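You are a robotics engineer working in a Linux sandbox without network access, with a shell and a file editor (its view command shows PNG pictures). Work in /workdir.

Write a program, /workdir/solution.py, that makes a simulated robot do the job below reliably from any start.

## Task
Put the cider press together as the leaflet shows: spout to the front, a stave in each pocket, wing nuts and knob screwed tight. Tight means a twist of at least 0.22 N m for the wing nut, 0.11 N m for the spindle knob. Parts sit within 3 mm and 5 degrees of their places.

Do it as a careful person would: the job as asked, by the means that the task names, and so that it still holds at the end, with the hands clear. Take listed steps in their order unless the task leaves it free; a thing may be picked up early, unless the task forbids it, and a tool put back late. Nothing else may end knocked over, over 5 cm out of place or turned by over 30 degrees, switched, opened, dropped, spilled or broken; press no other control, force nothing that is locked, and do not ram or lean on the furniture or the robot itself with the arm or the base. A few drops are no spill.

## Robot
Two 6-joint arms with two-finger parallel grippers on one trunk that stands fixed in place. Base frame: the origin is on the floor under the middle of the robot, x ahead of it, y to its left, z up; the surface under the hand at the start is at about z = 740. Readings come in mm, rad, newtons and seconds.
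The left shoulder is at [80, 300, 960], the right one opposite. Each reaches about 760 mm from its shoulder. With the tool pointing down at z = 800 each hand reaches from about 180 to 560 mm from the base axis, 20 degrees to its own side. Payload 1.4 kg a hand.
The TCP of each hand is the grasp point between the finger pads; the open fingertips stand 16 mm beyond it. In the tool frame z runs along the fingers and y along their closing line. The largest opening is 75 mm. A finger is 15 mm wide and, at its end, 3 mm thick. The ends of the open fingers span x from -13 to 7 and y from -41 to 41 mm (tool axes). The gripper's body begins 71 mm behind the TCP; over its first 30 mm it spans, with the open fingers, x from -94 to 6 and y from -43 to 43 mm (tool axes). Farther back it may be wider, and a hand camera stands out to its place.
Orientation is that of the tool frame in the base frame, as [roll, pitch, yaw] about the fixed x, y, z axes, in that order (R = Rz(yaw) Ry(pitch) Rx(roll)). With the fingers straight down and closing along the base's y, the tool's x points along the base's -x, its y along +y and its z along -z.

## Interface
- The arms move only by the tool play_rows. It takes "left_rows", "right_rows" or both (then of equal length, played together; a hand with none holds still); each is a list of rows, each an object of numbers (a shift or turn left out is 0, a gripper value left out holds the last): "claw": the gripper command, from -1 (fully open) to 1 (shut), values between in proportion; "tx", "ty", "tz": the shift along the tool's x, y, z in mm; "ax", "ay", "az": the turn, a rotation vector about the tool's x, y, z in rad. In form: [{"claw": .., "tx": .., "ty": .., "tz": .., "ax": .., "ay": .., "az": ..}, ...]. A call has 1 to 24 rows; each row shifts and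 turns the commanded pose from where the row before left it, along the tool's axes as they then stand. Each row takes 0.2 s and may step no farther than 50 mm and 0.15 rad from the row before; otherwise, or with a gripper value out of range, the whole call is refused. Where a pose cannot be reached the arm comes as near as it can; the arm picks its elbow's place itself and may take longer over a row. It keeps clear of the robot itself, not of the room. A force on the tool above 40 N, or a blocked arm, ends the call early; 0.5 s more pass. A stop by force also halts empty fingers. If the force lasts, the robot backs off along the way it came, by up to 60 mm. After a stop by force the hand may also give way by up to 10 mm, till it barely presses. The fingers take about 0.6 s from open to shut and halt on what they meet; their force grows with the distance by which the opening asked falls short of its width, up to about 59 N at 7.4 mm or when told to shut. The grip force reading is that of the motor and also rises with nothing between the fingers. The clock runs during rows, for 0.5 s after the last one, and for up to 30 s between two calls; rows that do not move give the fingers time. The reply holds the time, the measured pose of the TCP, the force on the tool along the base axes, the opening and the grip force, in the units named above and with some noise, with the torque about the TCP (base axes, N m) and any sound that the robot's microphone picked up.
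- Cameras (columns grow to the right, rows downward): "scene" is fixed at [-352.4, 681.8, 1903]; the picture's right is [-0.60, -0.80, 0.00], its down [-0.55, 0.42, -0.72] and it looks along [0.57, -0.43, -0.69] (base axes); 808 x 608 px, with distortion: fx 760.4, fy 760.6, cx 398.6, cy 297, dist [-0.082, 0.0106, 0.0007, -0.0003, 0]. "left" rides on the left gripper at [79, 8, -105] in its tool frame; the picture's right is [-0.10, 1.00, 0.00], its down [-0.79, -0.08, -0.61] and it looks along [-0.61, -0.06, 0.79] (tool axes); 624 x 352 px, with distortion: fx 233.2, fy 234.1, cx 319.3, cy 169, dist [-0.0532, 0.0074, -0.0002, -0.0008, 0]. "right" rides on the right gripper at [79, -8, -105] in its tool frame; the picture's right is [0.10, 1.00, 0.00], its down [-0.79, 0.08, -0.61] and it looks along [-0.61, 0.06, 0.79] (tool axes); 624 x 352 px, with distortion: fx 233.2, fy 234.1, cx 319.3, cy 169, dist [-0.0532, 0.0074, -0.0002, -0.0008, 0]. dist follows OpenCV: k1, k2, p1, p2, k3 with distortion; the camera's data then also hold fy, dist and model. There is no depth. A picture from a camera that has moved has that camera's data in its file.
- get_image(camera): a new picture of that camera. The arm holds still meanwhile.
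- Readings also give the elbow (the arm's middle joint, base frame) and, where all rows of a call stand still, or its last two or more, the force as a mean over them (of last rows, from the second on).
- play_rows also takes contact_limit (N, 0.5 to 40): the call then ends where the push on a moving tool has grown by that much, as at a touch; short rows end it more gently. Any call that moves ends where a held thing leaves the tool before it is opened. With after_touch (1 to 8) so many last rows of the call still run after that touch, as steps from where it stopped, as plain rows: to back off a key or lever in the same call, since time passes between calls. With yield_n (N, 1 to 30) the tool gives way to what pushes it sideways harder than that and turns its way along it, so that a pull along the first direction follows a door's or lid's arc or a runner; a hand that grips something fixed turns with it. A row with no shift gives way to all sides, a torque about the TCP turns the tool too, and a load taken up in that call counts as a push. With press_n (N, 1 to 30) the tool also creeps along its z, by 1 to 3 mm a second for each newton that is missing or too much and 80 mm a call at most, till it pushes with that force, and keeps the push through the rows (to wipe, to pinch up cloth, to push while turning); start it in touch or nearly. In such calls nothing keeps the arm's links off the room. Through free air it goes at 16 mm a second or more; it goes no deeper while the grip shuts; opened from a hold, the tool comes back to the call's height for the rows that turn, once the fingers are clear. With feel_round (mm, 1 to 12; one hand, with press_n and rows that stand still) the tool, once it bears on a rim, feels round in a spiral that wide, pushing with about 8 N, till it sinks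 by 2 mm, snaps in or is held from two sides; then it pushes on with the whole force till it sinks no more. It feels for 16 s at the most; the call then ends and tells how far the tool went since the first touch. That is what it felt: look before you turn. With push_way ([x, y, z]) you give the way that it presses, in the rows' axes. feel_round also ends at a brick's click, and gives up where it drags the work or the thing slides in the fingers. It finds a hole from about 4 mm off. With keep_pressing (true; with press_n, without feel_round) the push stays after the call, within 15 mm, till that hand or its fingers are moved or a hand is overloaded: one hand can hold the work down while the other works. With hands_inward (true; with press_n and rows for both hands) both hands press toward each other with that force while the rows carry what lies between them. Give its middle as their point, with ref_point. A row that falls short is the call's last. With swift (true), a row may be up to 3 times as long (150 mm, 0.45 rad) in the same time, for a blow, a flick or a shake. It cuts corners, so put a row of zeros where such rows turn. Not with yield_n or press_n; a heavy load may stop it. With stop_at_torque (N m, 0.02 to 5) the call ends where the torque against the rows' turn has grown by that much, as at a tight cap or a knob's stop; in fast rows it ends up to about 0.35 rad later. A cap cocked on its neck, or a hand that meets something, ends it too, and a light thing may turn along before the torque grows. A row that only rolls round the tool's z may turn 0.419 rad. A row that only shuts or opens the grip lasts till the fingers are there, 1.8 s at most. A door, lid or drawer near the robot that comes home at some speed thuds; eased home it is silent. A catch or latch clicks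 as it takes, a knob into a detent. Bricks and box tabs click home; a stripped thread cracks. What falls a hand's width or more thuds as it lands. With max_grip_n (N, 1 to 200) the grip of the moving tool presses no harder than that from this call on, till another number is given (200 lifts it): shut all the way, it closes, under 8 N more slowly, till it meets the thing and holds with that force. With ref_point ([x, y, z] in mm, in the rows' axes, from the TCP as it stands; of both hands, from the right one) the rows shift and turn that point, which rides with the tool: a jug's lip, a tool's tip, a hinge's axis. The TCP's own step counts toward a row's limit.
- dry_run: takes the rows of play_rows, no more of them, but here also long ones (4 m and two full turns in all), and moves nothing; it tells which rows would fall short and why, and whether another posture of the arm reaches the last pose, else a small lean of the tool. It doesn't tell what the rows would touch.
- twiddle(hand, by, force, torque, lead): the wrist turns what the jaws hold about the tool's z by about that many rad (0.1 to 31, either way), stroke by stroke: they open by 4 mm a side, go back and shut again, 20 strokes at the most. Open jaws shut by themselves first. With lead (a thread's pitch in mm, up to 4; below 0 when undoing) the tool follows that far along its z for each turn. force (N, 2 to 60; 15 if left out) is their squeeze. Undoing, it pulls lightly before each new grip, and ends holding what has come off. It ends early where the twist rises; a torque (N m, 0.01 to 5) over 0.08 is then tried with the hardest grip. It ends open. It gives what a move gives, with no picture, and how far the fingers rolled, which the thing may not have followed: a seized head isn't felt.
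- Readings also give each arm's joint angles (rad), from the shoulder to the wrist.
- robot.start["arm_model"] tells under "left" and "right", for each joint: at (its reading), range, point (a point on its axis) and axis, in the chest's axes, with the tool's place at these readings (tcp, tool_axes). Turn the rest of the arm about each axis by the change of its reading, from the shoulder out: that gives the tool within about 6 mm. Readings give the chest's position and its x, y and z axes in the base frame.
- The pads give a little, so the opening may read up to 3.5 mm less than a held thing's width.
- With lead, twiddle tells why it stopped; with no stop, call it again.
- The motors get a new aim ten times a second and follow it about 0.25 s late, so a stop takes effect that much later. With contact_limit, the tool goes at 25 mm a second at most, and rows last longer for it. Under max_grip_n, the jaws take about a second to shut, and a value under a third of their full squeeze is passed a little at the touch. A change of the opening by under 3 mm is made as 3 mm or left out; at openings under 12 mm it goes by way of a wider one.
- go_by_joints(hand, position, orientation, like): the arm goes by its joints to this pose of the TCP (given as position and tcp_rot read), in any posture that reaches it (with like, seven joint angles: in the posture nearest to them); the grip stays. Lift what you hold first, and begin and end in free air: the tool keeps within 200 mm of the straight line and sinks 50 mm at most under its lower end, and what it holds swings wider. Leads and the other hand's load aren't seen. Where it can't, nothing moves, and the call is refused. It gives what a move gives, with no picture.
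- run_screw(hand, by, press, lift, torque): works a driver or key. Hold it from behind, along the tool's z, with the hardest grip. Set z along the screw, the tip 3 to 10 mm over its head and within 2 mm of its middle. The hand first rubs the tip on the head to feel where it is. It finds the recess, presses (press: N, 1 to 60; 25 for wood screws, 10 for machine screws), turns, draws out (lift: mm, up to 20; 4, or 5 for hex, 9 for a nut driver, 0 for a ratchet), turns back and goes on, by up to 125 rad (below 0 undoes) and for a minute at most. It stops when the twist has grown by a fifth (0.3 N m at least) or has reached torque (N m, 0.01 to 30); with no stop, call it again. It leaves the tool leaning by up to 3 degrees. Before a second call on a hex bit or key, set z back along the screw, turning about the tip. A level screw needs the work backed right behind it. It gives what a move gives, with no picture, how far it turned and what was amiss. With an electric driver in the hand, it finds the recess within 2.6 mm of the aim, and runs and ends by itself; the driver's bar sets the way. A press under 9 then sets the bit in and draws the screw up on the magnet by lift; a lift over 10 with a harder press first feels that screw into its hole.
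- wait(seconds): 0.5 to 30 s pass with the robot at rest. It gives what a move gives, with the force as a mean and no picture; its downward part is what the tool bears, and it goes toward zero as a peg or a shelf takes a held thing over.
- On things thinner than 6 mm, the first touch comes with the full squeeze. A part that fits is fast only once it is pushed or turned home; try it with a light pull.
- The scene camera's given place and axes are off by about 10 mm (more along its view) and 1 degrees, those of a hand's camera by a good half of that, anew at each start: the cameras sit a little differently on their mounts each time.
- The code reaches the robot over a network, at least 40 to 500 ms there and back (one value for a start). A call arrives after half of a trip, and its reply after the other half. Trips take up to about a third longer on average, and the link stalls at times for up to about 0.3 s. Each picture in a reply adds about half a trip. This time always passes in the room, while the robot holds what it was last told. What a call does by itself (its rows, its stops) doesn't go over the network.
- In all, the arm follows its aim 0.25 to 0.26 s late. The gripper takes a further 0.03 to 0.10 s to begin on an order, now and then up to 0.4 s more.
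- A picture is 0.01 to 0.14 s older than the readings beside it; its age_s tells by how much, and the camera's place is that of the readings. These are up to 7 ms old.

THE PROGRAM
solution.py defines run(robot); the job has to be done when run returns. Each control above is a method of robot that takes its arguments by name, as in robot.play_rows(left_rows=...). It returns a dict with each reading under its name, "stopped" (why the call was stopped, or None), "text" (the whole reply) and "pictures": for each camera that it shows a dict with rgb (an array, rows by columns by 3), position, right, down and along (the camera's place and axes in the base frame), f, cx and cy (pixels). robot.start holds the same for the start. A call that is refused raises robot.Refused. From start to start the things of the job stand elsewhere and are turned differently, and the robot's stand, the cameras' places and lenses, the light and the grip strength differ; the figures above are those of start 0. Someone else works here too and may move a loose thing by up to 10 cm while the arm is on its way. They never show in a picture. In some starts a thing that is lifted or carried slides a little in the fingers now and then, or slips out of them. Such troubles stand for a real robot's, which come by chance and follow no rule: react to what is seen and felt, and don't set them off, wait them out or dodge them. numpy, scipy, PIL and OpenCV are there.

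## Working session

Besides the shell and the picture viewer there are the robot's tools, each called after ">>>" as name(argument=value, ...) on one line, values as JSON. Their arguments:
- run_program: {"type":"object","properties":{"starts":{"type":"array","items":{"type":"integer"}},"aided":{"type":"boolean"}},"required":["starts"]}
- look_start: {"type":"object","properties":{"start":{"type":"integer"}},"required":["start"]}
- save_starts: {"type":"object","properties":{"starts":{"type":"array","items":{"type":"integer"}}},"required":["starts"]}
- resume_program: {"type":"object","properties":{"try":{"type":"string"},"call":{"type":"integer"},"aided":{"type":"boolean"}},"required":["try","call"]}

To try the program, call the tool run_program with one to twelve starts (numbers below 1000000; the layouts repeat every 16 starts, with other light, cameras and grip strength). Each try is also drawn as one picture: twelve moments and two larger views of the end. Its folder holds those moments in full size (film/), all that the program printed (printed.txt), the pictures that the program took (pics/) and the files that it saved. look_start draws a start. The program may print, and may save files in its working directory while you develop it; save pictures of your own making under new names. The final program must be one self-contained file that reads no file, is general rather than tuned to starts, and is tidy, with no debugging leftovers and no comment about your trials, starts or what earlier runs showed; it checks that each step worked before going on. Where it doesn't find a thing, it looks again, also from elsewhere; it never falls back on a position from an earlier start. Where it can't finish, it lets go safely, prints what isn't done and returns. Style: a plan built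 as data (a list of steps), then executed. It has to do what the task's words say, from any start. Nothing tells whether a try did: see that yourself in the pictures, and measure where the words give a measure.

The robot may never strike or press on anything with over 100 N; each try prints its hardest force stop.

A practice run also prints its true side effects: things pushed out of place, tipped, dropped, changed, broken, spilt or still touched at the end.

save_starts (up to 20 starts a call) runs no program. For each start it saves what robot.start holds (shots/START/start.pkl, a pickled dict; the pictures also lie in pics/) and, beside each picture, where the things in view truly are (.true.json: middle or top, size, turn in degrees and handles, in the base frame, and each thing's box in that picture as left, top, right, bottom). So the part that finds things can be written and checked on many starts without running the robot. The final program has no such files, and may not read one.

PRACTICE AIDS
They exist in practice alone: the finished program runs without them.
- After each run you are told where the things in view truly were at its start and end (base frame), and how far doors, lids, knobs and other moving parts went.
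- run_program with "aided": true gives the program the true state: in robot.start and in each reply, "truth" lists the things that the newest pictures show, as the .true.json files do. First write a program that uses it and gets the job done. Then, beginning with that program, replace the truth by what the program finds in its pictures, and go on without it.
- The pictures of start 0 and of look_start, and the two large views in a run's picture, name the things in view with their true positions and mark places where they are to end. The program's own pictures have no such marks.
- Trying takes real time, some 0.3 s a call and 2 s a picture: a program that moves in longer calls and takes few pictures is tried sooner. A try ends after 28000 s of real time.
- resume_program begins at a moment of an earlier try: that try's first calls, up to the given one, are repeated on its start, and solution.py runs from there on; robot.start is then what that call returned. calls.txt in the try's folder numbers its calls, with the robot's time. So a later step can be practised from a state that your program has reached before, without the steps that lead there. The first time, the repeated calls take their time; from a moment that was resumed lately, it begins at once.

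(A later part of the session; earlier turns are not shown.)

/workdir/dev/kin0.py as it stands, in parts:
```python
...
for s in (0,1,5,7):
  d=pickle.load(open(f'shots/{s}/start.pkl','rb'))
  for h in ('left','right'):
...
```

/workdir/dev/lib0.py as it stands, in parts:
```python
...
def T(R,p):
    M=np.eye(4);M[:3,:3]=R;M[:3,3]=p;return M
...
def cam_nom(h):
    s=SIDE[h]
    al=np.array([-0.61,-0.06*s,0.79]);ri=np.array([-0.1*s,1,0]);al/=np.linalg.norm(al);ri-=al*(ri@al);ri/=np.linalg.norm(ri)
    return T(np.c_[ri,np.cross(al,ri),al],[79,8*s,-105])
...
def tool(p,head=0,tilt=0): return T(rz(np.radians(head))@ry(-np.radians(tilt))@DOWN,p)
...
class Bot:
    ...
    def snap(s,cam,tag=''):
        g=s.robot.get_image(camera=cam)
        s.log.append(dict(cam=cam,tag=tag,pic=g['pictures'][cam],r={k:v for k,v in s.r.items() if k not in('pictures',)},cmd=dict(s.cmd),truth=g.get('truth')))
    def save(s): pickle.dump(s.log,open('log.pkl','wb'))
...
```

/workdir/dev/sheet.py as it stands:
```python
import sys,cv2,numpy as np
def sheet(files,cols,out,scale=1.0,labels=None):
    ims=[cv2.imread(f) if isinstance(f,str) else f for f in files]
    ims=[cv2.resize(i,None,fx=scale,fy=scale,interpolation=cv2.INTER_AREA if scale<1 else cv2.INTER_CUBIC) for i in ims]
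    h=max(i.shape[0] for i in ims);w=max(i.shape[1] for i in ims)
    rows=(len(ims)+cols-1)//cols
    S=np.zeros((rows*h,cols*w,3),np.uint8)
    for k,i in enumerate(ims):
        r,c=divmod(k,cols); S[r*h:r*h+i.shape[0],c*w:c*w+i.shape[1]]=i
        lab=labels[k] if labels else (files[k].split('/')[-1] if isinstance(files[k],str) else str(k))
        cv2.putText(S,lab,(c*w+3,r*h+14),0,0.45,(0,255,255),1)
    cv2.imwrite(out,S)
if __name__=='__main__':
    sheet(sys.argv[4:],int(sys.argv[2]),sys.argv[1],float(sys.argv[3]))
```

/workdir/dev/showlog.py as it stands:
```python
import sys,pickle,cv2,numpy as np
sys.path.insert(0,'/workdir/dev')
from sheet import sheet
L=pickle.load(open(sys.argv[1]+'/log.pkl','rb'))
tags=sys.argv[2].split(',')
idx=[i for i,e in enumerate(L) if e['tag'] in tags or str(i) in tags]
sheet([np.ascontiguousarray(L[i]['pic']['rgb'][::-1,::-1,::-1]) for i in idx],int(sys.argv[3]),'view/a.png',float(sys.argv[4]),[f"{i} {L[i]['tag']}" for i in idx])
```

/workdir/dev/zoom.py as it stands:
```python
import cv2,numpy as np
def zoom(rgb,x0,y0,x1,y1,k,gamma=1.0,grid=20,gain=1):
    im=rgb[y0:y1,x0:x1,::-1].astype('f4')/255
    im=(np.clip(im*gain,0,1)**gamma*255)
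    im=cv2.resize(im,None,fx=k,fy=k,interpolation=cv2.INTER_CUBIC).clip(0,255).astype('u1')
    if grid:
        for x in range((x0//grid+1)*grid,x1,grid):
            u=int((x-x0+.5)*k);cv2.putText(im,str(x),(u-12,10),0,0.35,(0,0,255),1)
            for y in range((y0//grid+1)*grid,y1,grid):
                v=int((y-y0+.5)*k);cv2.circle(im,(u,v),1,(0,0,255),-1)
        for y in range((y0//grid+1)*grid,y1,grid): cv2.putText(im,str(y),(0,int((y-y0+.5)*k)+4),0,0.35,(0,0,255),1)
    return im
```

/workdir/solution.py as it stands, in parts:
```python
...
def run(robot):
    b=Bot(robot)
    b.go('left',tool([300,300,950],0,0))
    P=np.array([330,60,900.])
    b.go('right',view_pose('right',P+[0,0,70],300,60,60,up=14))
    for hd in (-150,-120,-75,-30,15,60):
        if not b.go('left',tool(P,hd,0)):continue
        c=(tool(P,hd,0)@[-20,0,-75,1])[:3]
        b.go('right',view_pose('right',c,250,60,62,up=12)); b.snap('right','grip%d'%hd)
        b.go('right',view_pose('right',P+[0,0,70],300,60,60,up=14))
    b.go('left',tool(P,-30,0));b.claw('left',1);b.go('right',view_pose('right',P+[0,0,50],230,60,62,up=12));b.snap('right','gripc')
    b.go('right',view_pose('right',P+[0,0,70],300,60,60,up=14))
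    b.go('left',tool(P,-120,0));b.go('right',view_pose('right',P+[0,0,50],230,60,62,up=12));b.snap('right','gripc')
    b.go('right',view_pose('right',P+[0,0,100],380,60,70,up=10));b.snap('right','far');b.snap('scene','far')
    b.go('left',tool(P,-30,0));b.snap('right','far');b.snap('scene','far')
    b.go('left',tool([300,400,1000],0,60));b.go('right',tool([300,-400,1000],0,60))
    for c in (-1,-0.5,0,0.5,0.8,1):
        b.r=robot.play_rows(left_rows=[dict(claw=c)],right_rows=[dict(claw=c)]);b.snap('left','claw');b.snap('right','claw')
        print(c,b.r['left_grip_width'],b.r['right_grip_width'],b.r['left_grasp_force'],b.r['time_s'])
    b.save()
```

View /workdir/view/a.png

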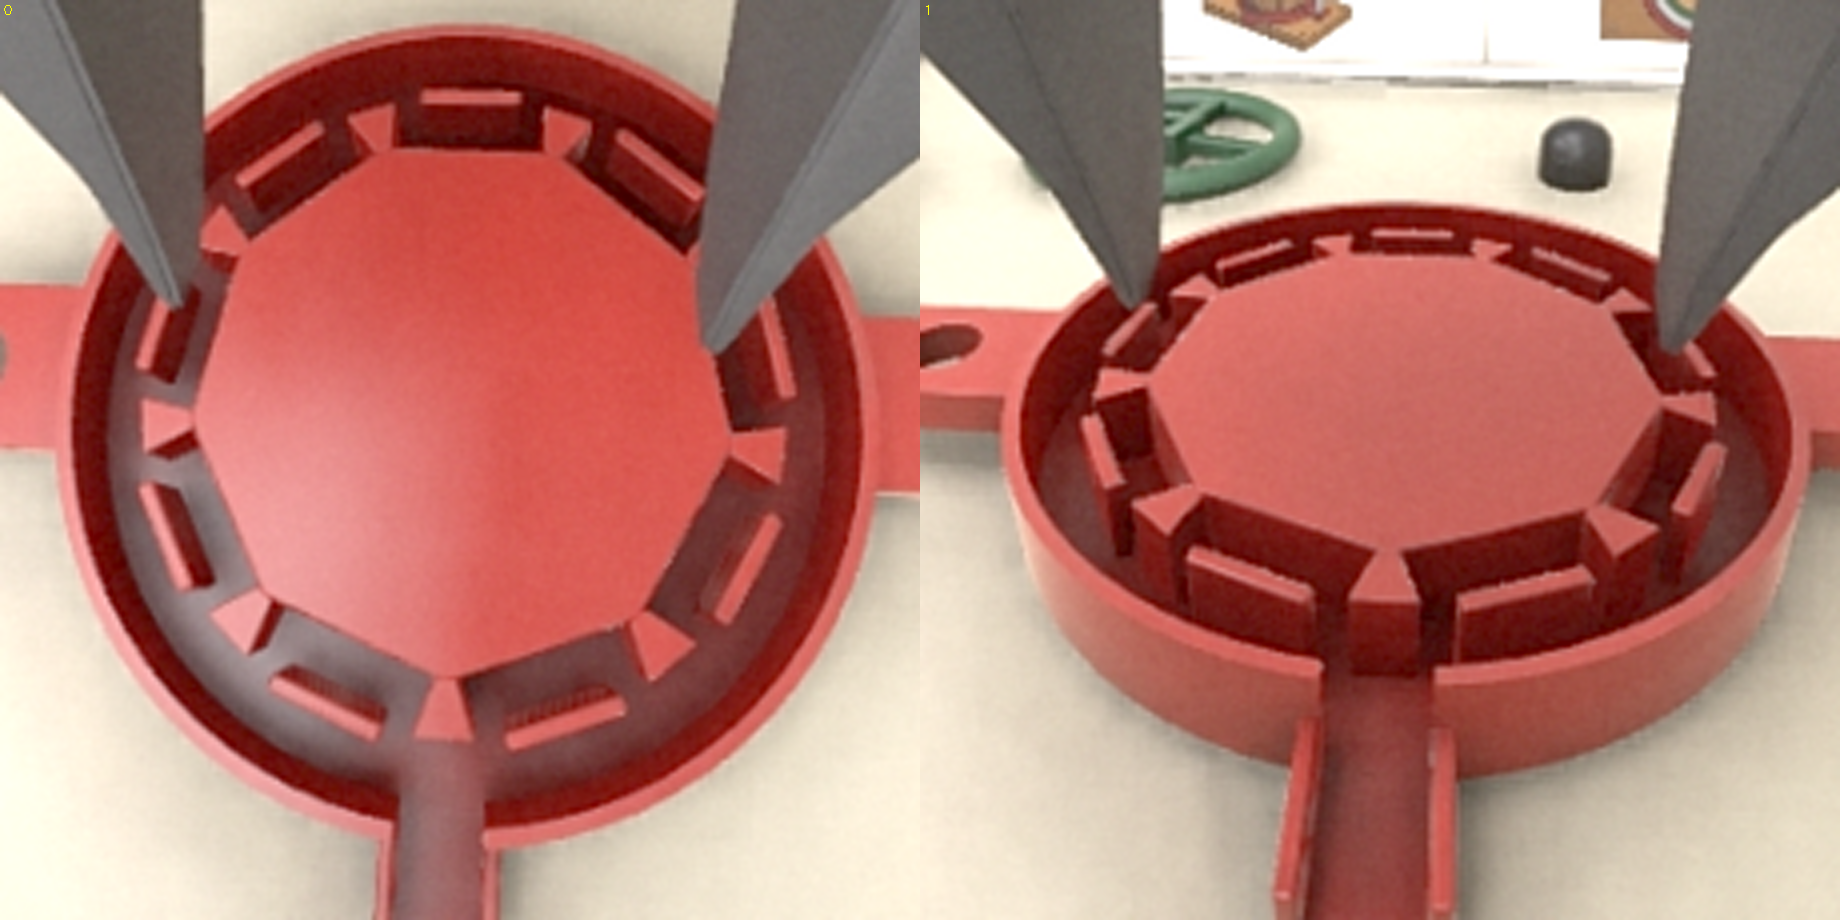

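View /workdir/view/b.png

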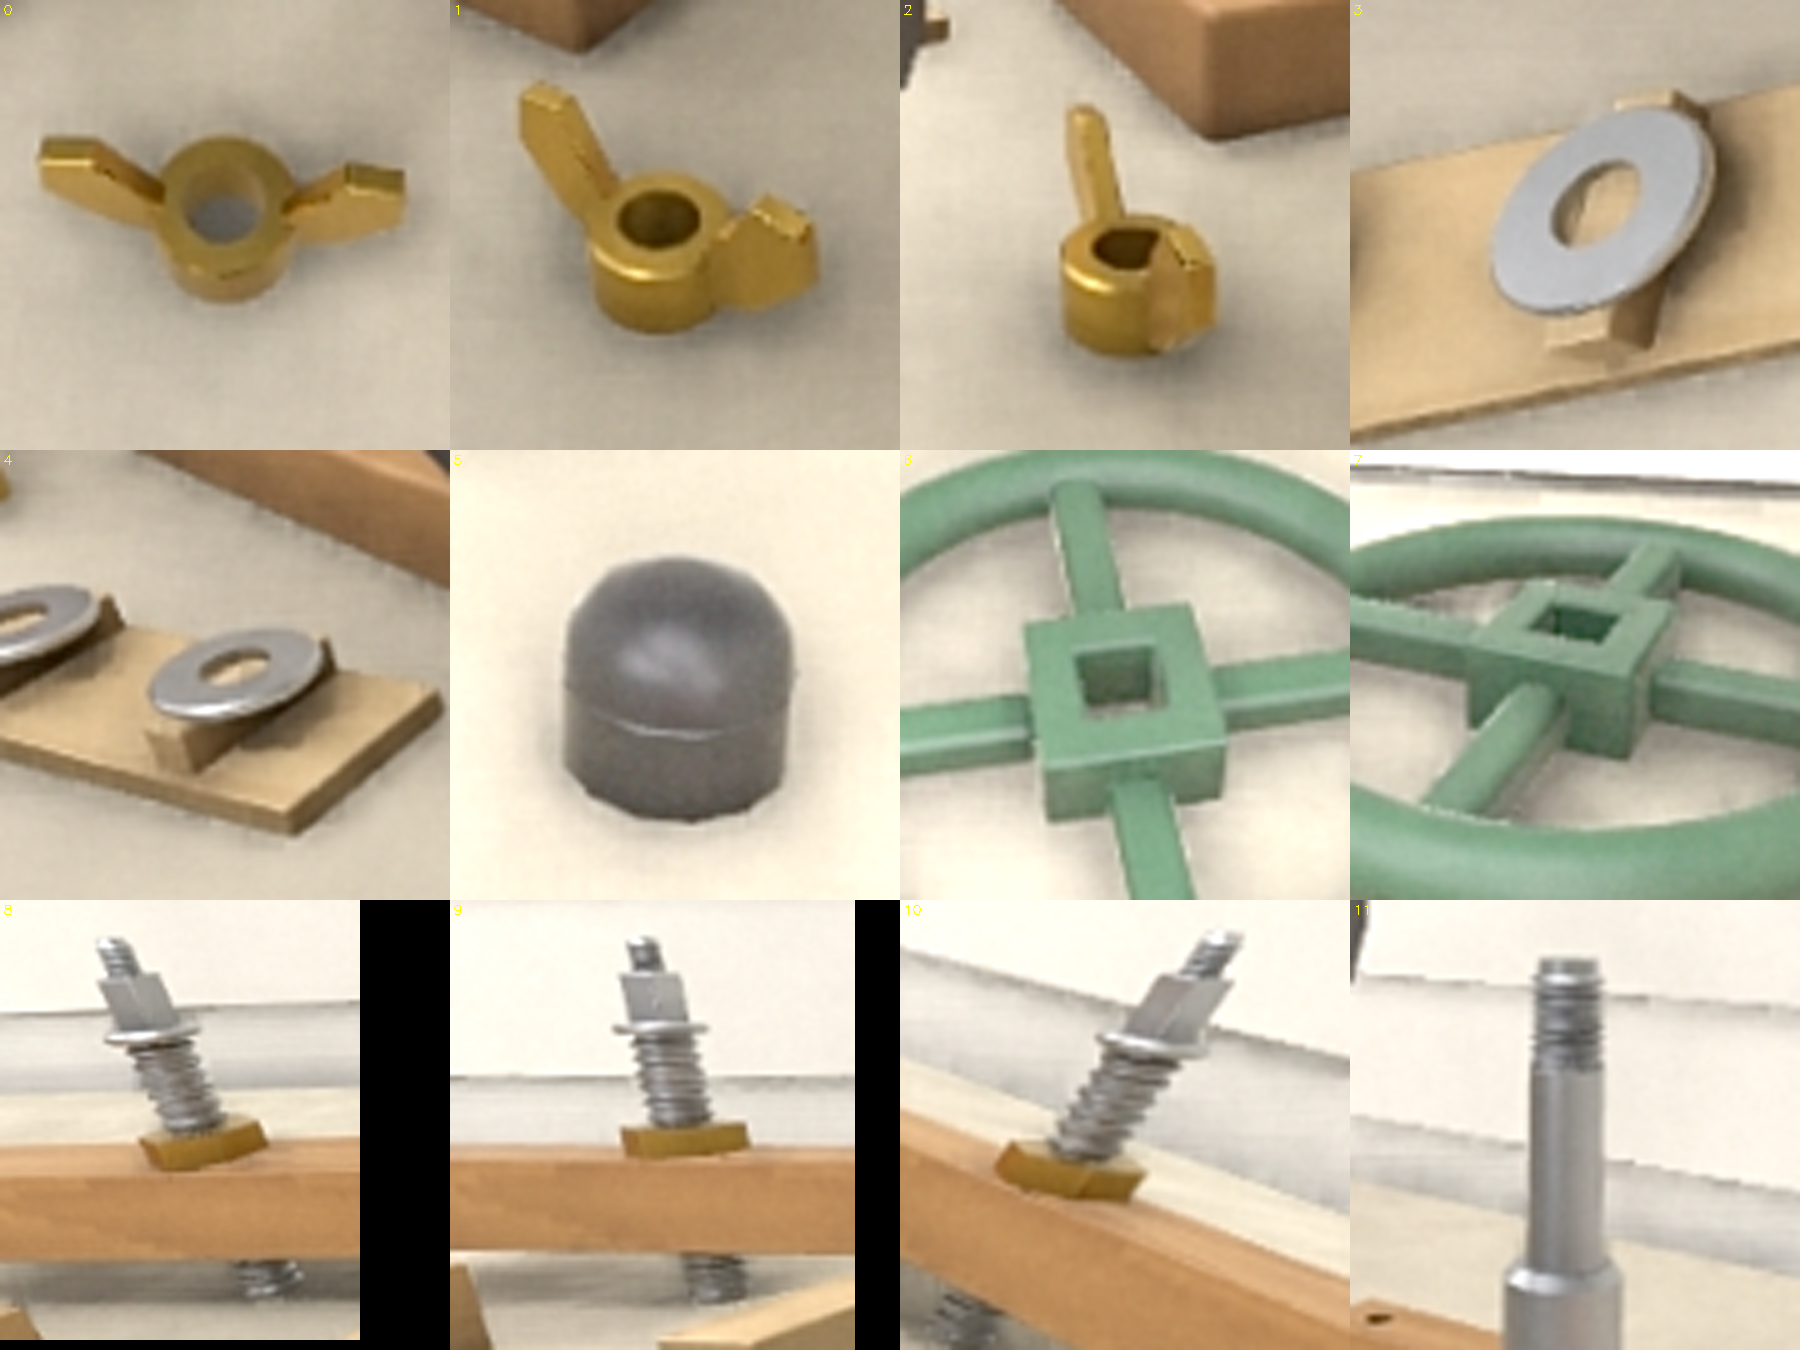

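```bash
mkdir -p /workdir/src; cd /workdir; cat > src/a_geom.py <<'E'
"""Put the cider press together with two soft arms.

The arms are not where their readings say, so one Kalman filter holds the arms' errors, the cameras'
mounts and the pose of every part, and each picture updates it by fitting the parts' edges.  Grasps and
paths are searched for reach and clearance, and every step is checked before the next one begins.
Lengths are in mm, angles in rad.
"""
import itertools
import math

import cv2
import numpy as np
from scipy.spatial.transform import Rotation

# ---------------------------------------------------------------- poses

PI = math.pi
DEG = PI / 180
TABLE = 740.0
HANDS = ("left", "right")
SIDE = {"left": 1, "right": -1}
OTHER = {"left": "right", "right": "left"}


def frame(rot, pos):
    out = np.eye(4)
    out[:3, :3], out[:3, 3] = rot, pos
    return out


def shift(x=0.0, y=0.0, z=0.0):
    return frame(np.eye(3), (x, y, z))


def turn(axis, angle):
    """A turn about the x, y or z axis (0, 1, 2)."""
    out, i, j = np.eye(4), (axis + 1) % 3, (axis + 2) % 3
    out[i, i] = out[j, j] = math.cos(angle)
    out[j, i] = math.sin(angle)
    out[i, j] = -out[j, i]
    return out


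def stand(x, y, z, yaw=0.0):
    return shift(x, y, z) @ turn(2, yaw)


def inv(pose):
    return frame(pose[:3, :3].T, -pose[:3, :3].T @ pose[:3, 3])


def apply(pose, points):
    return np.asarray(points, float) @ pose[:3, :3].T + pose[:3, 3]


def step_of(six):
    """The pose that a shift and a rotation vector make."""
    return frame(cv2.Rodrigues(np.array(six[3:], float))[0], six[:3])


def six_of(pose):
    return np.r_[pose[:3, 3], Rotation.from_matrix(pose[:3, :3]).as_rotvec()]


def adjoint(pose):
    (x, y, z), rot, out = pose[:3, 3], pose[:3, :3], np.zeros((6, 6))
    out[:3, :3] = out[3:, 3:] = rot
    out[:3, 3:] = np.array([[0, -z, y], [z, 0, -x], [-y, x, 0]]) @ rot
    return out


def blend(a, b, part):
    """The pose that part of the way from a to b."""
    return a @ step_of(six_of(inv(a) @ b) * part)


def gap(a, b):
    """Distance and angle between two poses."""
    six = six_of(inv(a) @ b)
    return length(six[:3]), length(six[3:])


def length(vector):
    return float(np.linalg.norm(vector))


def unit(vectors):
    return vectors / np.maximum(np.linalg.norm(vectors, axis=-1, keepdims=True), 1e-9)


def wrap(angle, period=2 * PI):
    return (angle + period / 2) % period - period / 2


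def yaw_of(pose):
    return math.atan2(pose[1, 0] - pose[0, 1], pose[0, 0] + pose[1, 1])


def lean_of(pose):
    return math.acos(min(1.0, max(-1.0, pose[2, 2])))


def spread(mm, deg):
    """Covariance of a pose from its standard deviations, each one number or three."""
    return np.diag(np.r_[np.broadcast_to(mm, 3), np.broadcast_to(deg, 3) * DEG] ** 2)


def tool_pose(point, heading=0.0, tilt=0.0):
    """The tool at a point, its closing line level, its fingers tilted from straight down toward the heading."""
    return stand(*point, heading) @ turn(1, PI - tilt)


# ---------------------------------------------------------------- the arms

JOINT_LOW = np.array([-2.58, -1.536, 0.035, -1.536, -1.536, -2.059])
JOINT_HIGH = np.array([2.58, 2.059, 3.054, 1.536, 1.536, 2.059])
JOINT_AXES = (2, 1, 1, 1, 0, 2)
JOINT_STEPS = (shift(), shift(20), shift(0, 0, 264), shift(-60, 0, 245), shift(0, 0, 74.05), shift())
WRIST_TO_TCP = np.array([44, 0, 166.3])
FOREARM, FOREARM_BEND = math.hypot(60, 245), math.atan2(60, 245)


def shoulder(hand):
    return np.array([60.0, 300.0 * SIDE[hand], 960.0])


def joints_read(reply, hand):
    """Six joint angles, counted alike for both of the mirrored arms."""
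    a, sign = reply[hand + "_joint angles"], -SIDE[hand]
    return np.array([sign * a[0], a[1], a[3], a[4], sign * (a[5] - PI / 2), sign * a[6]])


def tool_read(reply, hand):
    return frame(Rotation.from_euler("xyz", reply[hand + "_tcp_rot"]).as_matrix(), reply[hand + "_position"])


def links(hand, joints):
    """The frames of the six links and of the tool."""
    pose, out = shift(*shoulder(hand)), []
    for axis, step, angle in zip(JOINT_AXES, JOINT_STEPS, joints):
        pose = pose @ step @ turn(axis, angle)
        out.append(pose)
    return out + [pose @ shift(*WRIST_TO_TCP)]


def joints_for(hand, pose):
    """The joint angles that put the tool at a pose; None where it is too far."""
    x, y, z = pose[:3, 3] - pose[:3, :3] @ WRIST_TO_TCP - shoulder(hand)
    swing = math.atan2(y, x)
    rot = turn(2, -swing)[:3, :3] @ pose[:3, :3]
    pitch = (math.atan2(rot[0, 2], rot[2, 2]) + 0.5) % (2 * PI) - 0.5
    out, up = math.hypot(x, y) - 20 - 74.05 * math.sin(pitch), z - 74.05 * math.cos(pitch)
    cosine = (out * out + up * up - 264 ** 2 - FOREARM ** 2) / (2 * 264 * FOREARM)
    if abs(cosine) > 1:
        return None
    bend = math.acos(cosine)
    lift = math.atan2(out, up) - math.atan2(FOREARM * math.sin(bend), 264 + FOREARM * cosine)
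    elbow = bend + FOREARM_BEND
    return np.array([swing, lift, elbow, pitch - lift - elbow,
                     math.asin(max(-1.0, min(1.0, -rot[1, 2]))), math.atan2(rot[1, 0], rot[1, 1])])


def joint_room(joints):
    """How far the joints are from their ends and the elbow from straight."""
    if joints is None:
        return -1.0
    return min((joints - JOINT_LOW).min(), (JOINT_HIGH - joints).min(), 0.5 * (joints[2] - 0.4))


def joint_twists(frames):
    """The twist, in the base frame, that each joint gives the tool (6 by 6)."""
    axes = np.array([f[:3, axis] for f, axis in zip(frames, JOINT_AXES)])
    return np.c_[np.cross([f[:3, 3] for f in frames[:6]], axes), axes].T
E
cat > src/b_mesh.py <<'E'
# ---------------------------------------------------------------- meshes


def prism(outline, low, high, stuff, pose=None):
    """A convex outline, counter-clockwise, drawn up from low to high."""
    n = len(outline)
    points = np.array([(x, y, z) for z in (low, high) for x, y in outline], float)
    faces = [list(range(n))[::-1], list(range(n, 2 * n))]
    faces += [[i, (i + 1) % n, n + (i + 1) % n, n + i] for i in range(n)]
    return (points if pose is None else apply(pose, points)), faces, stuff


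def block(xs, ys, zs, stuff, pose=None):
    return prism([(xs[0], ys[0]), (xs[1], ys[0]), (xs[1], ys[1]), (xs[0], ys[1])], *zs, stuff, pose)


def lathe(profile, stuff, pose=None, n=32, ring=False, notch=0.0):
    """A profile of (radius, z), from the foot up the outside, spun about z.

    A ring's profile is a closed loop; a notch leaves twice that angle open toward -x.
    """
    angles = np.linspace(-PI + notch, PI - notch, n, endpoint=notch > 0)
    points = np.array([(r * math.cos(a), r * math.sin(a), z) for r, z in profile for a in angles])
    m = len(profile)
    faces = [[k * n + i, k * n + (i + 1) % n, (k + 1) % m * n + (i + 1) % n, (k + 1) % m * n + i]
             for k in range(m if ring else m - 1) for i in range(n - 1 if notch else n)]
    if not ring:
        faces += [list(range(n))[::-1], list(range((m - 1) * n, m * n))]
    if notch:
        faces += [[k * n for k in range(m)], [k * n + n - 1 for k in range(m)][::-1]]
    return (points if pose is None else apply(pose, points)), faces, stuff


def tube(inner, outer, low, high, stuff, pose=None, n=32, notch=0.0):
    return lathe([(inner, low), (outer, low), (outer, high), (inner, high)], stuff, pose, n, True, notch)


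def polygon(sides, apothem, yaw=0.0):
    radius = apothem / math.cos(PI / sides)
    return [(radius * math.cos(a), radius * math.sin(a)) for a in yaw + (np.arange(sides) + 0.5) * 2 * PI / sides]


def circle(radius, pose, n=20):
    """The rim of a hole, as pairs of points."""
    ring = apply(pose, [(x, y, 0) for x, y in polygon(n, radius * (1 + math.cos(PI / n)) / 2)])
    return list(zip(ring, np.roll(ring, -1, 0)))


class Shape:
    """A mesh with its edges, marks drawn on it, and the boxes and rings that stand for it in collisions."""

    def __init__(self, pieces, marks=(), solids=()):
        points, triangles, normals, stuffs, sides = [], [], [], [], {}
        for own, faces, stuff in pieces:
            first = len(points)
            points += list(own)
            for face in faces:
                corners = own[face]
                normal = unit(np.cross(corners, np.roll(corners, -1, 0)).sum(0))
                face = [first + i for i in face]
                for a, b in zip(face, face[1:] + face[:1]):
                    sides.setdefault((min(a, b), max(a, b)), []).append(normal)
                for b, c in zip(face[1:], face[2:]):
                    triangles.append((face[0], b, c))
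                    normals.append(normal)
                    stuffs.append(stuff)
        for a, b in marks:
            sides[len(points), len(points) + 1] = [np.zeros(3)] * 2
            points += [a, b]
        self.points = np.array(points, float)
        self.triangles, self.normals = self.points[np.array(triangles, int).reshape(-1, 3)], np.reshape(normals, (-1, 3))
        self.stuffs = np.array(stuffs)
        self.edges = np.array(list(sides))
        self.edge_normals = np.array([pair[:2] for pair in sides.values()])
        self.creased = (self.edge_normals[:, 0] * self.edge_normals[:, 1]).sum(1) < 0.8
        self.middle = (self.points.min(0) + self.points.max(0)) / 2
        self.radius = np.linalg.norm(self.points - self.middle, axis=1).max()
        self.solids = solids

    def outline(self, eye):
        """Which edges could show from a point, and the outward direction of those on the silhouette."""
        sight = eye - self.points[self.edges[:, 0]]
        facing = (self.edge_normals * sight[:, None]).sum(2) >= 0
        rim = facing[:, 0] != facing[:, 1]
        shown = np.flatnonzero(rim | (self.creased & facing[:, 0]))
        return shown, self.edge_normals[shown].sum(1) * rim[shown, None]

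    def hides(self, eye, points, slack=0.6):
        """Which points lie behind the shape's surface, seen from a point."""
        rays, out = points - eye, np.zeros(len(points), bool)
        far, way = np.linalg.norm(rays, axis=1), self.middle - eye
        rays = rays / far[:, None]
        along = np.clip(rays @ way, 0, far)
        near = np.flatnonzero(np.linalg.norm(rays * along[:, None] - way, axis=1) < self.radius)
        if len(near) and len(self.triangles):
            corners = self.triangles - eye
            depth = (corners[:, 0] * self.normals).sum(1)
            front = depth < 0
            corners, rays = corners[front], rays[near].astype(np.float32)
            inside = np.ones((len(near), len(corners)), bool)
            for k in range(3):
                inside &= rays @ unit(np.cross(corners[:, k], corners[:, k - 1])).T.astype(np.float32) >= -1e-7
            ray, face = np.nonzero(inside)
            behind = far[near][ray] * (rays[ray] * self.normals[front][face]).sum(1) - depth[front][face]
            out[near[ray[behind < -slack]]] = True
        return out
E
cat > src/d_vision.py <<'E'
# ---------------------------------------------------------------- pictures and edge fitting


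class Picture:
    """A picture with its lens and its colour gradients."""

    def __init__(self, data):
        self.rgb = np.asarray(data["rgb"], np.float32)
        self.focal = np.array([data["f"], data.get("fy", data["f"])])
        self.centre = np.array([data["cx"], data["cy"]])
        self.dist = np.array(data.get("dist", np.zeros(5)), float)
        self.size = np.array(self.rgb.shape[1::-1])
        smooth = cv2.GaussianBlur(self.rgb, (0, 0), 0.6)
        self.slopes = [cv2.Scharr(smooth, cv2.CV_32F, 1 - k, k) / 32 for k in (0, 1)]

    def project(self, points):
        """Pixels of points in the camera's frame; those behind it land far outside."""
        flat = np.clip(points[..., :2] / np.maximum(points[..., 2:], 1e-3), -2.2, 2.2)
        x, y = flat[..., 0], flat[..., 1]
        k1, k2, p1, p2, k3 = self.dist
        r2 = x * x + y * y
        gain = 1 + r2 * (k1 + r2 * (k2 + r2 * k3))
        return np.stack([x * gain + 2 * p1 * x * y + p2 * (r2 + 2 * x * x),
                         y * gain + 2 * p2 * x * y + p1 * (r2 + 2 * y * y)], -1) * self.focal + self.centre

    def rays(self, pixels):
        lens = np.array([[self.focal[0], 0, self.centre[0]], [0, self.focal[1], self.centre[1]], [0, 0, 1]])
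        flat = cv2.undistortPoints(np.array(pixels, float).reshape(-1, 1, 2), lens, self.dist)[:, 0]
        return np.c_[flat, np.ones(len(flat))]

    def shows(self, pixels, border=3):
        return ((pixels >= border) & (pixels <= self.size - 1 - border)).all(-1)


def sample(image, pixels):
    """An image's values at pixels of any array shape; zero outside."""
    flat = pixels.reshape(-1, 2).astype(np.float32)
    grid = np.resize(flat, (len(flat) // 1024 + 1, 1024, 2))
    values = cv2.remap(image, grid, None, cv2.INTER_LINEAR)
    return values.reshape(-1, *image.shape[2:])[:len(flat)].reshape(pixels.shape[:-1] + image.shape[2:])


class Contour:
    """Points along the edges of a shape that a camera would see; pose is the shape's, in the camera's frame."""

    def __init__(self, picture, shape, pose, others=(), spacing=3.0):
        eye = inv(pose)[:3, 3]
        shown, outward = shape.outline(eye)
        ends = shape.points[shape.edges[shown]]
        seen = apply(pose, ends)
        size = np.linalg.norm(np.diff(picture.project(seen), axis=1)[:, 0], axis=1) / spacing
        count = np.clip(np.ceil(size), 1, 150).astype(int)
        edge = np.repeat(np.arange(len(shown)), count)
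        part = (np.arange(len(edge)) - np.repeat(np.cumsum(count) - count, count) + 0.5) / count[edge]
        points = ends[edge, 0] + part[:, None] * (ends[edge, 1] - ends[edge, 0])
        weight = np.minimum(size / count, 1)[edge]
        self.whole = weight.sum()
        seen = apply(pose, points)
        keep = np.flatnonzero(picture.shows(picture.project(seen)) & (seen[:, 2] > 20))
        keep = keep[~shape.hides(eye, points[keep])]
        self.unhidden = weight[keep].sum()
        for other, other_pose in others:
            back = inv(other_pose)
            keep = keep[~other.hides(back[:3, 3], apply(back, seen[keep]))]
        self.picture, self.edge, self.part = picture, shown[edge[keep]], part[keep]
        self.points, self.weight = points[keep], weight[keep]
        pixels = self.pixels(pose)
        along = unit(self.pixels(pose, 0.1 * unit(ends[:, 1] - ends[:, 0])[edge[keep]]) - pixels)
        self.normal = along[:, ::-1] * (1, -1)
        outward = outward[edge[keep]]
        self.rim = outward.any(1)
        self.normal[((self.pixels(pose, 0.1 * outward) - pixels) * self.normal).sum(1) < 0] *= -1

    def pixels(self, pose, offset=0.0):
        return self.picture.project(apply(pose, self.points + offset))

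    def across(self, pose):
        """Where each point falls, measured across its edge."""
        return (self.pixels(pose) * self.normal).sum(1)

    def slopes(self, pose):
        """How that changes with the shape's pose (n by 6)."""
        here = self.pixels(pose)
        by_shift = np.stack([((self.pixels(pose, 0.01 * e) - here) * self.normal).sum(1) for e in np.eye(3)], 1) / 0.01
        return np.c_[by_shift, np.cross(self.points, by_shift)]

    def strengths(self, pose, offsets):
        """How strong an edge of the right direction the picture has at each offset across each point."""
        spots = self.pixels(pose)[:, None] + offsets[:, None] * self.normal[:, None]
        along = self.normal[:, None, ::-1] * (1, -1)
        gx, gy = (sum(sample(s, spots + k * along) for k in (-1, 0, 1)) / 3 for s in self.picture.slopes)
        nx, ny = self.normal[:, 0, None, None], self.normal[:, 1, None, None]
        return np.linalg.norm(gx * nx + gy * ny, axis=2) - 0.5 * np.linalg.norm(gy * nx - gx * ny, axis=2)

    def candidates(self, pose, reach, most=4):
        """The clearest edges of the picture within reach of each point: their places across and their worth."""
        offsets = np.arange(-math.ceil(reach) - 0.5, math.ceil(reach) + 0.6, 0.5)
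        strength = self.strengths(pose, offsets)
        before, here, after = strength[:, :-2], strength[:, 1:-1], strength[:, 2:]
        peaks = np.where((here >= before) & (here > after) & (here > 2.0), here, 0)
        rows, best = np.arange(len(peaks))[:, None], np.argsort(-peaks, 1)[:, :most]
        fine = 0.25 * (after - before) / np.maximum(2 * here - before - after, 1e-6)
        peaks = peaks[rows, best]
        worth = np.sqrt(peaks / np.maximum(peaks[:, :1], 1e-6)) * np.minimum(peaks / 7, 1)
        return self.across(pose)[:, None] + offsets[1:-1][best] + np.clip(fine[rows, best], -0.3, 0.3), worth


class Fit:
    """A shape's pose fitted to one picture's edges, starting from a belief (pose and covariance)."""

    def __init__(self, picture, shape, prior, cov, others=(), start=None, reach=None):
        self.pose, self.prior = prior if start is None else start, prior
        self.info, self.support, self.seen, self.score = np.zeros((6, 6)), 0.0, 0.0, 0.0
        stiffness = np.linalg.inv(cov + spread(0.02, 0.01))
        for last in (False, True):
            self.contour = contour = Contour(picture, shape, self.pose, others)
            self.seen = contour.weight.sum()
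            if self.seen < 6:
                self.score = 0.0
                return
            slopes = contour.slopes(self.pose)
            doubt = np.sqrt(((slopes @ cov) * slopes).sum(1).mean())
            wide = 1.0 if last else min(max(doubt, 0.8), reach or 4.0)
            places, worth = contour.candidates(self.pose, 2.5 * wide + 1)
            weight = contour.weight / (0.35 ** 2 * (1 + self.seen / 60))
            slopes, fatter = np.c_[slopes, -1.0 * contour.rim], 0.0
            for width in np.geomspace(wide, 0.6, 5 if last else 8):
                miss = places + fatter * contour.rim[:, None] - contour.across(self.pose)[:, None]
                like = worth * np.exp(-0.5 * (miss / width) ** 2)
                share = like / (like.sum(1, keepdims=True) + 0.15) * weight[:, None]
                info = slopes.T @ (slopes * share.sum(1)[:, None])
                pull = slopes.T @ (share * miss).sum(1)
                info[6, 6] += 1 / 0.2 ** 2
                pull[6] -= fatter / 0.2 ** 2
                total = info.copy()
                total[:6, :6] += stiffness
                pull[:6] -= stiffness @ six_of(inv(prior) @ self.pose)
                change = np.linalg.solve(total, pull)
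                self.pose, fatter = self.pose @ step_of(change[:6]), fatter + change[6]
        self.info = info[:6, :6] - np.outer(info[:6, 6], info[:6, 6]) / info[6, 6]
        self.offset = six_of(inv(prior) @ self.pose)
        self.surprise = self.offset @ stiffness @ self.offset
        self.hits = (worth * np.exp(-0.5 * (miss / 0.8) ** 2)).max(1)
        self.support = self.hits @ contour.weight / self.seen
        self.score = (self.hits - 0.25) @ contour.weight / math.sqrt(1 + self.seen / 60) - 0.25 * self.surprise


def best_fit(picture, shape, prior, cov, others=(), tries=3000, keep=5):
    """The best fit; where the belief is loose, several starts are drawn from it and rated first."""
    contour = Contour(picture, shape, prior, others, 5.0)
    best = Fit(picture, shape, prior, cov, others)
    if len(contour.points) < 4:
        return best
    slopes = contour.slopes(prior)
    doubt = np.sqrt(((slopes @ cov) * slopes).sum(1).mean())
    if doubt < 1.2:
        return best
    reach = min(3 * doubt + 2, 40)
    offsets = np.arange(-math.ceil(reach), math.ceil(reach) + 0.1)
    strength = np.clip(contour.strengths(prior, offsets), 0, 12).astype(np.float32)
    strength = cv2.GaussianBlur(strength, (0, 1), max(0.6, doubt / 6))
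    values, vectors = np.linalg.eigh(cov)
    root = vectors * np.sqrt(np.maximum(values, 0))
    draws = np.random.default_rng(0).normal(size=(tries, 6)) * np.linspace(0.5, 1.5, tries)[:, None]
    moves = draws @ (slopes @ root).T
    index = np.clip(np.rint(moves - offsets[0]).astype(int), 0, len(offsets) - 1)
    rating = strength[np.arange(len(strength)), index] @ contour.weight
    for _ in range(keep):
        k = rating.argmax()
        rating[np.sqrt(((moves - moves[k]) ** 2).mean(1)) < max(1.5, doubt / 3)] = -1
        fit = Fit(picture, shape, prior, cov, others, prior @ step_of(root @ draws[k]), max(1.2, doubt / 3))
        best = fit if fit.score > best.score else best
    return best
E
cat > dev/load.py <<'E'
"""Load the src modules into one namespace, as the built solution has them."""
import glob,sys,pickle,os
import numpy as np
np.set_printoptions(precision=2,suppress=True,linewidth=170)
def load(ns,upto='z'):
    for f in sorted(glob.glob('/workdir/src/*.py')):
        if os.path.basename(f)[0]<=upto: exec(compile(open(f).read(),f,'exec'),ns)
E
cat > dev/gripfit.py <<'E'
import sys;sys.path.insert(0,'/workdir/dev')
from load import *;load(globals(),'d')
from lib0 import cam_nom
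from zoom import zoom
from scipy.optimize import least_squares
import scipy.sparse as sp
L=pickle.load(open('runs/005_start5/log.pkl','rb'))
# right gripper; image 13 pixel picks. A = finger on the picture's left (y<0), B = right one. (u,v,constraint)
P13=Picture(L[13]['pic'])
picks={ # name:(finger,u,v,axis,value)
'A0':(-1,260.3,128,0,5),'A1':(-1,241.5,152.5,0,5),'A2':(-1,180,202.5,0,5),'A3':(-1,149.5,247,0,5),
'A4':(-1,264,130,1,-37.5),'A5':(-1,264.5,143,1,-37.5),'A6':(-1,252.5,238,1,-37.5),
'A7':(-1,256,240.8,0,5),'A8':(-1,316,244.3,0,5),'A9':(-1,326.7,251,0,5),'A10':(-1,327.5,272,0,5),
'A11':(-1,148.5,256,2,-63),'A12':(-1,180.5,303,2,-63),
'B0':(1,389,138.5,0,5),'B1':(1,409,164,0,5),'B2':(1,480.5,228.5,0,5),'B3':(1,491.5,245,0,5),'B4':(1,445,291.5,2,-55),
'B5':(1,384.5,140,1,37.5),'B6':(1,381.3,152,1,37.5),'B7':(1,383.3,272,1,37.5),'B8':(1,446.5,244.3,0,5),
'C0':(0,330,273.8,2,-66),'C1':(0,381,274.8,2,-66),'C2':(0,259,288.7,0,3),'C3':(0,409,294,0,3),'C4':(0,261,279.6,0,3),'C5':(0,408,283.7,0,3),
}
segs=['A0 A1','A1 A2','A2 A3','A4 A5','A5 A6','A7 A8','A9 A10','A11 A12','B0 B1','B1 B2','B2 B3','B3 B4','B5 B6','B6 B7','B3 B8','C0 C1','C2 C3','C4 C5']
names=list(picks);fing=np.array([picks[n][0] for n in names]);segs=np.array([[names.index(a) for a in s.split()] for s in segs])
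C0=cam_nom('right')@shift(0,0,-9)
V=[]
for n in names:
    f,u,v,ax,val=picks[n];d=C0[:3,:3]@P13.rays([(u,v)])[0];V.append(C0[:3,3]+d*(val-C0[ax,3])/d[ax])
V=np.array(V);V0=V.copy()
def wire(V,w,h):
    X=V.copy();X[:,1]+=fing*(w-75)/2
    if h=='left':X[:,1]*=-1
    return X
def shp(V,w,h):
    X=wire(V,w,h);return Shape([],[(X[a],X[b]) for a,b in segs])
views=[];cams=[]
for s in range(56):
    d=pickle.load(open(f'shots/{s}/start.pkl','rb'))
    for h in HANDS:
        views.append((len(cams),Picture(d['pictures'][h]),d[h+'_grip_width'],h));cams.append([h,inv(cam_nom(h))])
for e in L[14:20]: views.append((10+(e['cam']=='right'),Picture(e['pic']),e['r'][e['cam']+'_grip_width'],e['cam']))
for e in L[12:14]: views.append((10+(e['cam']=='right'),Picture(e['pic']),e['r'][e['cam']+'_grip_width'],e['cam']))
sig=np.array([4,4,8,.6*DEG,.6*DEG,.6*DEG])
def cov_for(h):
    A=adjoint(cam_nom(h));return A@np.diag(sig**2)@A.T
for it in range(4):
    obs=[];sup=[]
    for vi,(c,pic,w,h) in enumerate(views):
        S=shp(V,w,h)
        if vi<112:
            f=best_fit(pic,S,inv(cam_nom(h)),cov_for(h),tries=8000,keep=6) if it<2 else Fit(pic,S,inv(cam_nom(h)),cov_for(h),start=cams[c][1],reach=1.5)
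            cams[c][1]=f.pose;sup.append(f.support)
            if f.support<0.4:continue
        ct=Contour(pic,S,cams[c][1],spacing=5);pl,wo=ct.candidates(cams[c][1],4)
        m=pl-ct.across(cams[c][1])[:,None];k=(wo*np.exp(-.5*(m/(2 if it<2 else 1))**2)).argmax(1);r=np.arange(len(k))
        ok=(wo[r,k]>.5)&(ct.part>.08)&(ct.part<.92)
        obs.append((c,pic,w,h,ct.edge[ok],ct.part[ok],ct.normal[ok],pl[r,k][ok]))
    print('support',np.percentile(sup,[0,10,50,90]))
    nV=V.size;nC=len(cams)
    def res(x):
        W=x[:nV].reshape(-1,3);out=[]
        for c,pic,w,h,e,pt,n,pl in obs:
            X=wire(W,w,h);p=X[segs[e,0]]*(1-pt[:,None])+X[segs[e,1]]*pt[:,None]
            M=inv(cam_nom(h)@step_of(x[nV+6*c:nV+6*c+6]))
            out.append(((pic.project(apply(M,p))*n).sum(1)-pl)/0.4)
        out.append((x[nV:].reshape(-1,6)/sig).ravel());out.append((W-V0).ravel()/3)
        return np.concatenate(out)
    x0=np.r_[V.ravel(),np.concatenate([six_of(inv(cam_nom(h))@inv(M)) for h,M in cams])]
    n=len(res(x0));Sp=sp.lil_matrix((n,len(x0)),dtype=int);o=0
    for c,pic,w,h,e,pt,nn,pl in obs:
        for j in range(2):
            for k in range(3): Sp[o+np.arange(len(e)),3*segs[e,j]+k]=1
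        Sp[o:o+len(e),nV+6*c:nV+6*c+6]=1;o+=len(e)
    for k in range(6*nC):Sp[o+k,nV+k]=1
    for k in range(nV):Sp[o+6*nC+k,k]=1
    from scipy.optimize._numdiff import approx_derivative,group_columns
    Sp=Sp.tocsr();grp=group_columns(Sp);x=x0
    for k in range(6):
        r=res(x);J=approx_derivative(res,x,method='2-point',abs_step=1e-5,sparsity=(Sp,grp));wt=np.ones(n);wt[:o]=1/(1+(r[:o]/1.5)**2)
        x=x-np.linalg.solve((J.T@J.multiply(wt[:,None])).toarray(),J.T@(wt*r))
    V=x[:nV].reshape(-1,3);D=x[nV:].reshape(-1,6)
    for c in range(nC):cams[c][1]=inv(cam_nom(cams[c][0])@step_of(D[c]))
    print(it,'median px',np.median(abs(res(x)[:o]))*.4,'mount sd',D.std(0)/np.r_[1,1,1,DEG,DEG,DEG],'mean L',D[::2].mean(0)/np.r_[1,1,1,DEG,DEG,DEG],'R',D[1::2].mean(0)/np.r_[1,1,1,DEG,DEG,DEG])
for n,v in zip(names,V):print(n,v)
pickle.dump((names,V,fing,segs,cams),open('dev/grip.pkl','wb'))
E
time python3 dev/gripfit.py
```

```text
support [0.5  0.6  0.68 0.73]
0 median px 0.12676064488167071 mount sd [2.73 3.26 6.75 0.38 0.35 0.36] mean L [-0.47 -1.34  2.04  0.1   0.06  0.16] R [ 0.76 -0.97  3.1   0.04  0.01 -0.14]
support [0.68 0.71 0.81 0.84]
1 median px 0.12694323814400832 mount sd [2.65 3.3  6.83 0.33 0.33 0.33] mean L [-0.47 -1.18  1.81  0.13  0.07  0.15] R [ 0.67 -0.98  2.93 -0.    0.05 -0.12]
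support [0.73 0.76 0.84 0.87]
2 median px 0.11450672023119068 mount sd [2.7  3.3  6.83 0.33 0.33 0.32] mean L [-0.54 -1.17  1.68  0.12  0.04  0.1 ] R [ 0.76 -0.93  2.8  -0.    0.07 -0.06]
support [0.73 0.76 0.85 0.88]
3 median px 0.11249649952668506 mount sd [2.73 3.3  6.83 0.33 0.33 0.32] mean L [-0.57 -1.18  1.77  0.12  0.06  0.11] R [ 0.79 -0.95  2.9  -0.    0.06 -0.08]
A0 [  5.09 -37.3   31.03]
A1 [  5.92 -44.1  -10.66]
A2 [  4.87 -60.51 -47.49]
A3 [  3.01 -61.96 -64.86]
A4 [  9.26 -37.02  18.76]
A5 [ -9.04 -36.72  15.15]
A6 [-41.61 -38.3  -22.48]
A7 [  6.05 -26.95 -62.09]
A8 [  6.13  -3.6  -62.14]
A9 [  3.02  -1.45 -60.81]
A10 [  2.81  -1.55 -69.02]
A11 [ -3.87 -62.23 -67.05]
A12 [-47.02 -62.26 -66.93]
B0 [ 4.74 39.11 31.01]
B1 [  5.93  45.54 -10.35]
B2 [  5.99  63.07 -52.14]
B3 [  5.71  63.31 -60.07]
B4 [-35.73  62.95 -60.25]
B5 [15.7  38.51 17.8 ]
B6 [-7.35 38.11 16.97]
B7 [-50.82  40.62 -32.61]
B8 [  4.33  54.15 -59.5 ]
C0 [ -2.1    2.06 -68.21]
C1 [ -1.08  22.5  -68.69]
C2 [  5.71 -20.85 -78.57]
C3 [  5.98  32.15 -78.54]
C4 [  5.77 -20.74 -75.17]
C5 [  7.05  37.04 -75.88]
real	0m41.598s
user	1m3.780s
sys	0m2.548s
```

```bash
cd /workdir; python3 - <<'E'
s=open('dev/gripfit.py').read()
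a=s.index("names=list(picks)");b=s.index("def wire")
s=s[:a]+'''
names=list(picks);fing=np.array([picks[n][0] for n in names]);segs=np.array([[names.index(a) for a in s.split()] for s in segs])
PAR=dict(xf=6,yi=37.5,zt=15,t0=40.5,t1=45,z1=-12,t2=62.5,z2=-52,xt=-7,xb=-45,zA=-63,zA2=-68,yA=62.5,yr=-1.5,zB=-61,yB=63,xC=-1,zC=-70,xD=6,zD=-80,zE=-77,xA=6,xr=4)
def build(v):
    p=dict(zip(PAR,v));g=lambda k:p[k];xf=p['xf'];yi=p['yi'];zt=p['zt']
    def hyp(z):return p['xt']+(p['xb']-p['xt'])*(zt-z)/(zt+28)
    def out(z):return p['t1']+(p['t2']-p['t1'])*(z-p['z1'])/(p['z2']-p['z1'])
    D=dict(A0=(xf,-p['t0'],zt),A1=(xf,-p['t1'],p['z1']),A2=(xf,-p['t2'],p['z2']),A3=(xf,-p['yA'],-66),A4=(xf-2,-yi,zt),A5=(p['xt'],-yi,zt),A6=(hyp(-22),-yi,-22),
      A7=(p['xA'],-28,p['zA']),A8=(p['xA'],-5,p['zA']),A9=(p['xr'],p['yr'],-64),A10=(p['xr'],p['yr'],-71),A11=(0,-p['yA'],p['zA2']),A12=(-45,-p['yA'],p['zA2']),
      B0=(xf,p['t0'],zt),B1=(xf,p['t1'],p['z1']),B2=(xf,p['t2'],p['z2']),B3=(xf,p['yB'],p['zB']),B4=(-35,p['yB'],p['zB']),B5=(xf-2,yi,zt),B6=(p['xt'],yi,zt),B7=(hyp(-28),yi,-28),B8=(xf,48,p['zB']),
      C0=(p['xC'],2,p['zC']),C1=(p['xC'],22,p['zC']),C2=(p['xD'],-21,p['zD']),C3=(p['xD'],32,p['zD']),C4=(p['xD'],-21,p['zE']),C5=(p['xD'],32,p['zE']))
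    return np.array([D[n] for n in names],float)
v=np.array(list(PAR.values()),float);v0=v.copy();V=build(v)
'''+s[b:]
s=s.replace("sig=np.array([4,4,8,.6*DEG,.6*DEG,.6*DEG])","sig=np.array([3,3,7,.35*DEG,.35*DEG,.35*DEG])")
s=s.replace("nV=V.size","nV=v.size").replace("W=x[:nV].reshape(-1,3)","W=build(x[:nV])").replace("(W-V0).ravel()/3","(x[:nV]-v0)/20").replace("np.r_[V.ravel(),","np.r_[v,")
s=s.replace("""        for j in range(2):
            for k in range(3): Sp[o+np.arange(len(e)),3*segs[e,j]+k]=1
""","        Sp[o:o+len(e),:nV]=1\n").replace("V=x[:nV].reshape(-1,3)","v=x[:nV];V=build(v)").replace("/0.4)","/0.8)").replace("*.4,","*.8,").replace("r[:o]/1.5","r[:o]/0.7").replace("range(4):\n    obs","range(5):\n    obs")
s=s.replace("for n,v in zip(names,V):print(n,v)","print({k:round(float(a),2) for k,a in zip(PAR,v)})")
s+='''
from sheet import sheet
ims=[]
for vi in (3,20,113,116):
    c,pic,w,h=views[vi];ct=Contour(pic,shp(V,w,h),cams[c][1]);im=zoom(pic.rgb,100,110,530,352,2.2,0.7,0,1.5)
    for u in ct.pixels(cams[c][1]): cv2.circle(im,tuple(((u-[100,110]+.5)*2.2-.5).round().astype(int)),1,(0,255,0),-1)
    ims.append(im)
sheet(ims,2,'view/a.png')
'''
open('dev/gripfit2.py','w').write(s)
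E
time python3 dev/gripfit2.py
```

```text
support [0.48 0.54 0.62 0.67]
0 median px 0.1639744097566478 mount sd [2.64 3.27 6.82 0.3  0.28 0.3 ] mean L [-0.02 -0.22  0.53  0.05  0.16  0.04] R [ 0.21  0.25  1.68  0.07 -0.    0.02]
support [0.7  0.74 0.81 0.85]
1 median px 0.1447594447114824 mount sd [2.6  3.28 6.85 0.32 0.29 0.29] mean L [-0.   -0.08 -0.63  0.12  0.1   0.03] R [ 0.31  0.2   0.48  0.02 -0.02  0.  ]
support [0.72 0.75 0.82 0.86]
2 median px 0.14007527370794293 mount sd [2.63 3.27 6.84 0.31 0.3  0.29] mean L [ 0.04 -0.18 -0.11  0.13  0.1   0.03] R [ 0.29  0.08  1.    0.02 -0.03  0.  ]
support [0.71 0.75 0.83 0.86]
3 median px 0.14182609681864733 mount sd [2.61 3.27 6.83 0.31 0.3  0.3 ] mean L [ 0.08 -0.27  0.42  0.12  0.09  0.03] R [ 0.25 -0.    1.53  0.01 -0.02  0.01]
support [0.71 0.75 0.83 0.86]
4 median px 0.15421473413940134 mount sd [2.58 3.27 6.8  0.31 0.31 0.3 ] mean L [ 0.18 -0.63  2.8   0.11  0.11  0.02] R [ 0.14 -0.39  3.9  -0.   -0.03  0.01]
{'xf': 4.67, 'yi': 38.11, 'zt': 19.23, 't0': 39.68, 't1': 44.86, 'z1': -9.87, 't2': 59.99, 'z2': -45.96, 'xt': -9.96, 'xb': -42.94, 'zA': -61.84, 'zA2': -67.24, 'yA': 61.94, 'yr': -2.33, 'zB': -58.92, 'yB': 63.65, 'xC': -2.7, 'zC': -68.01, 'xD': 5.21, 'zD': -78.28, 'zE': -75.02, 'xA': 5.33, 'xr': 2.79}
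real	0m50.211s
user	1m13.244s
sys	0m2.107s
```

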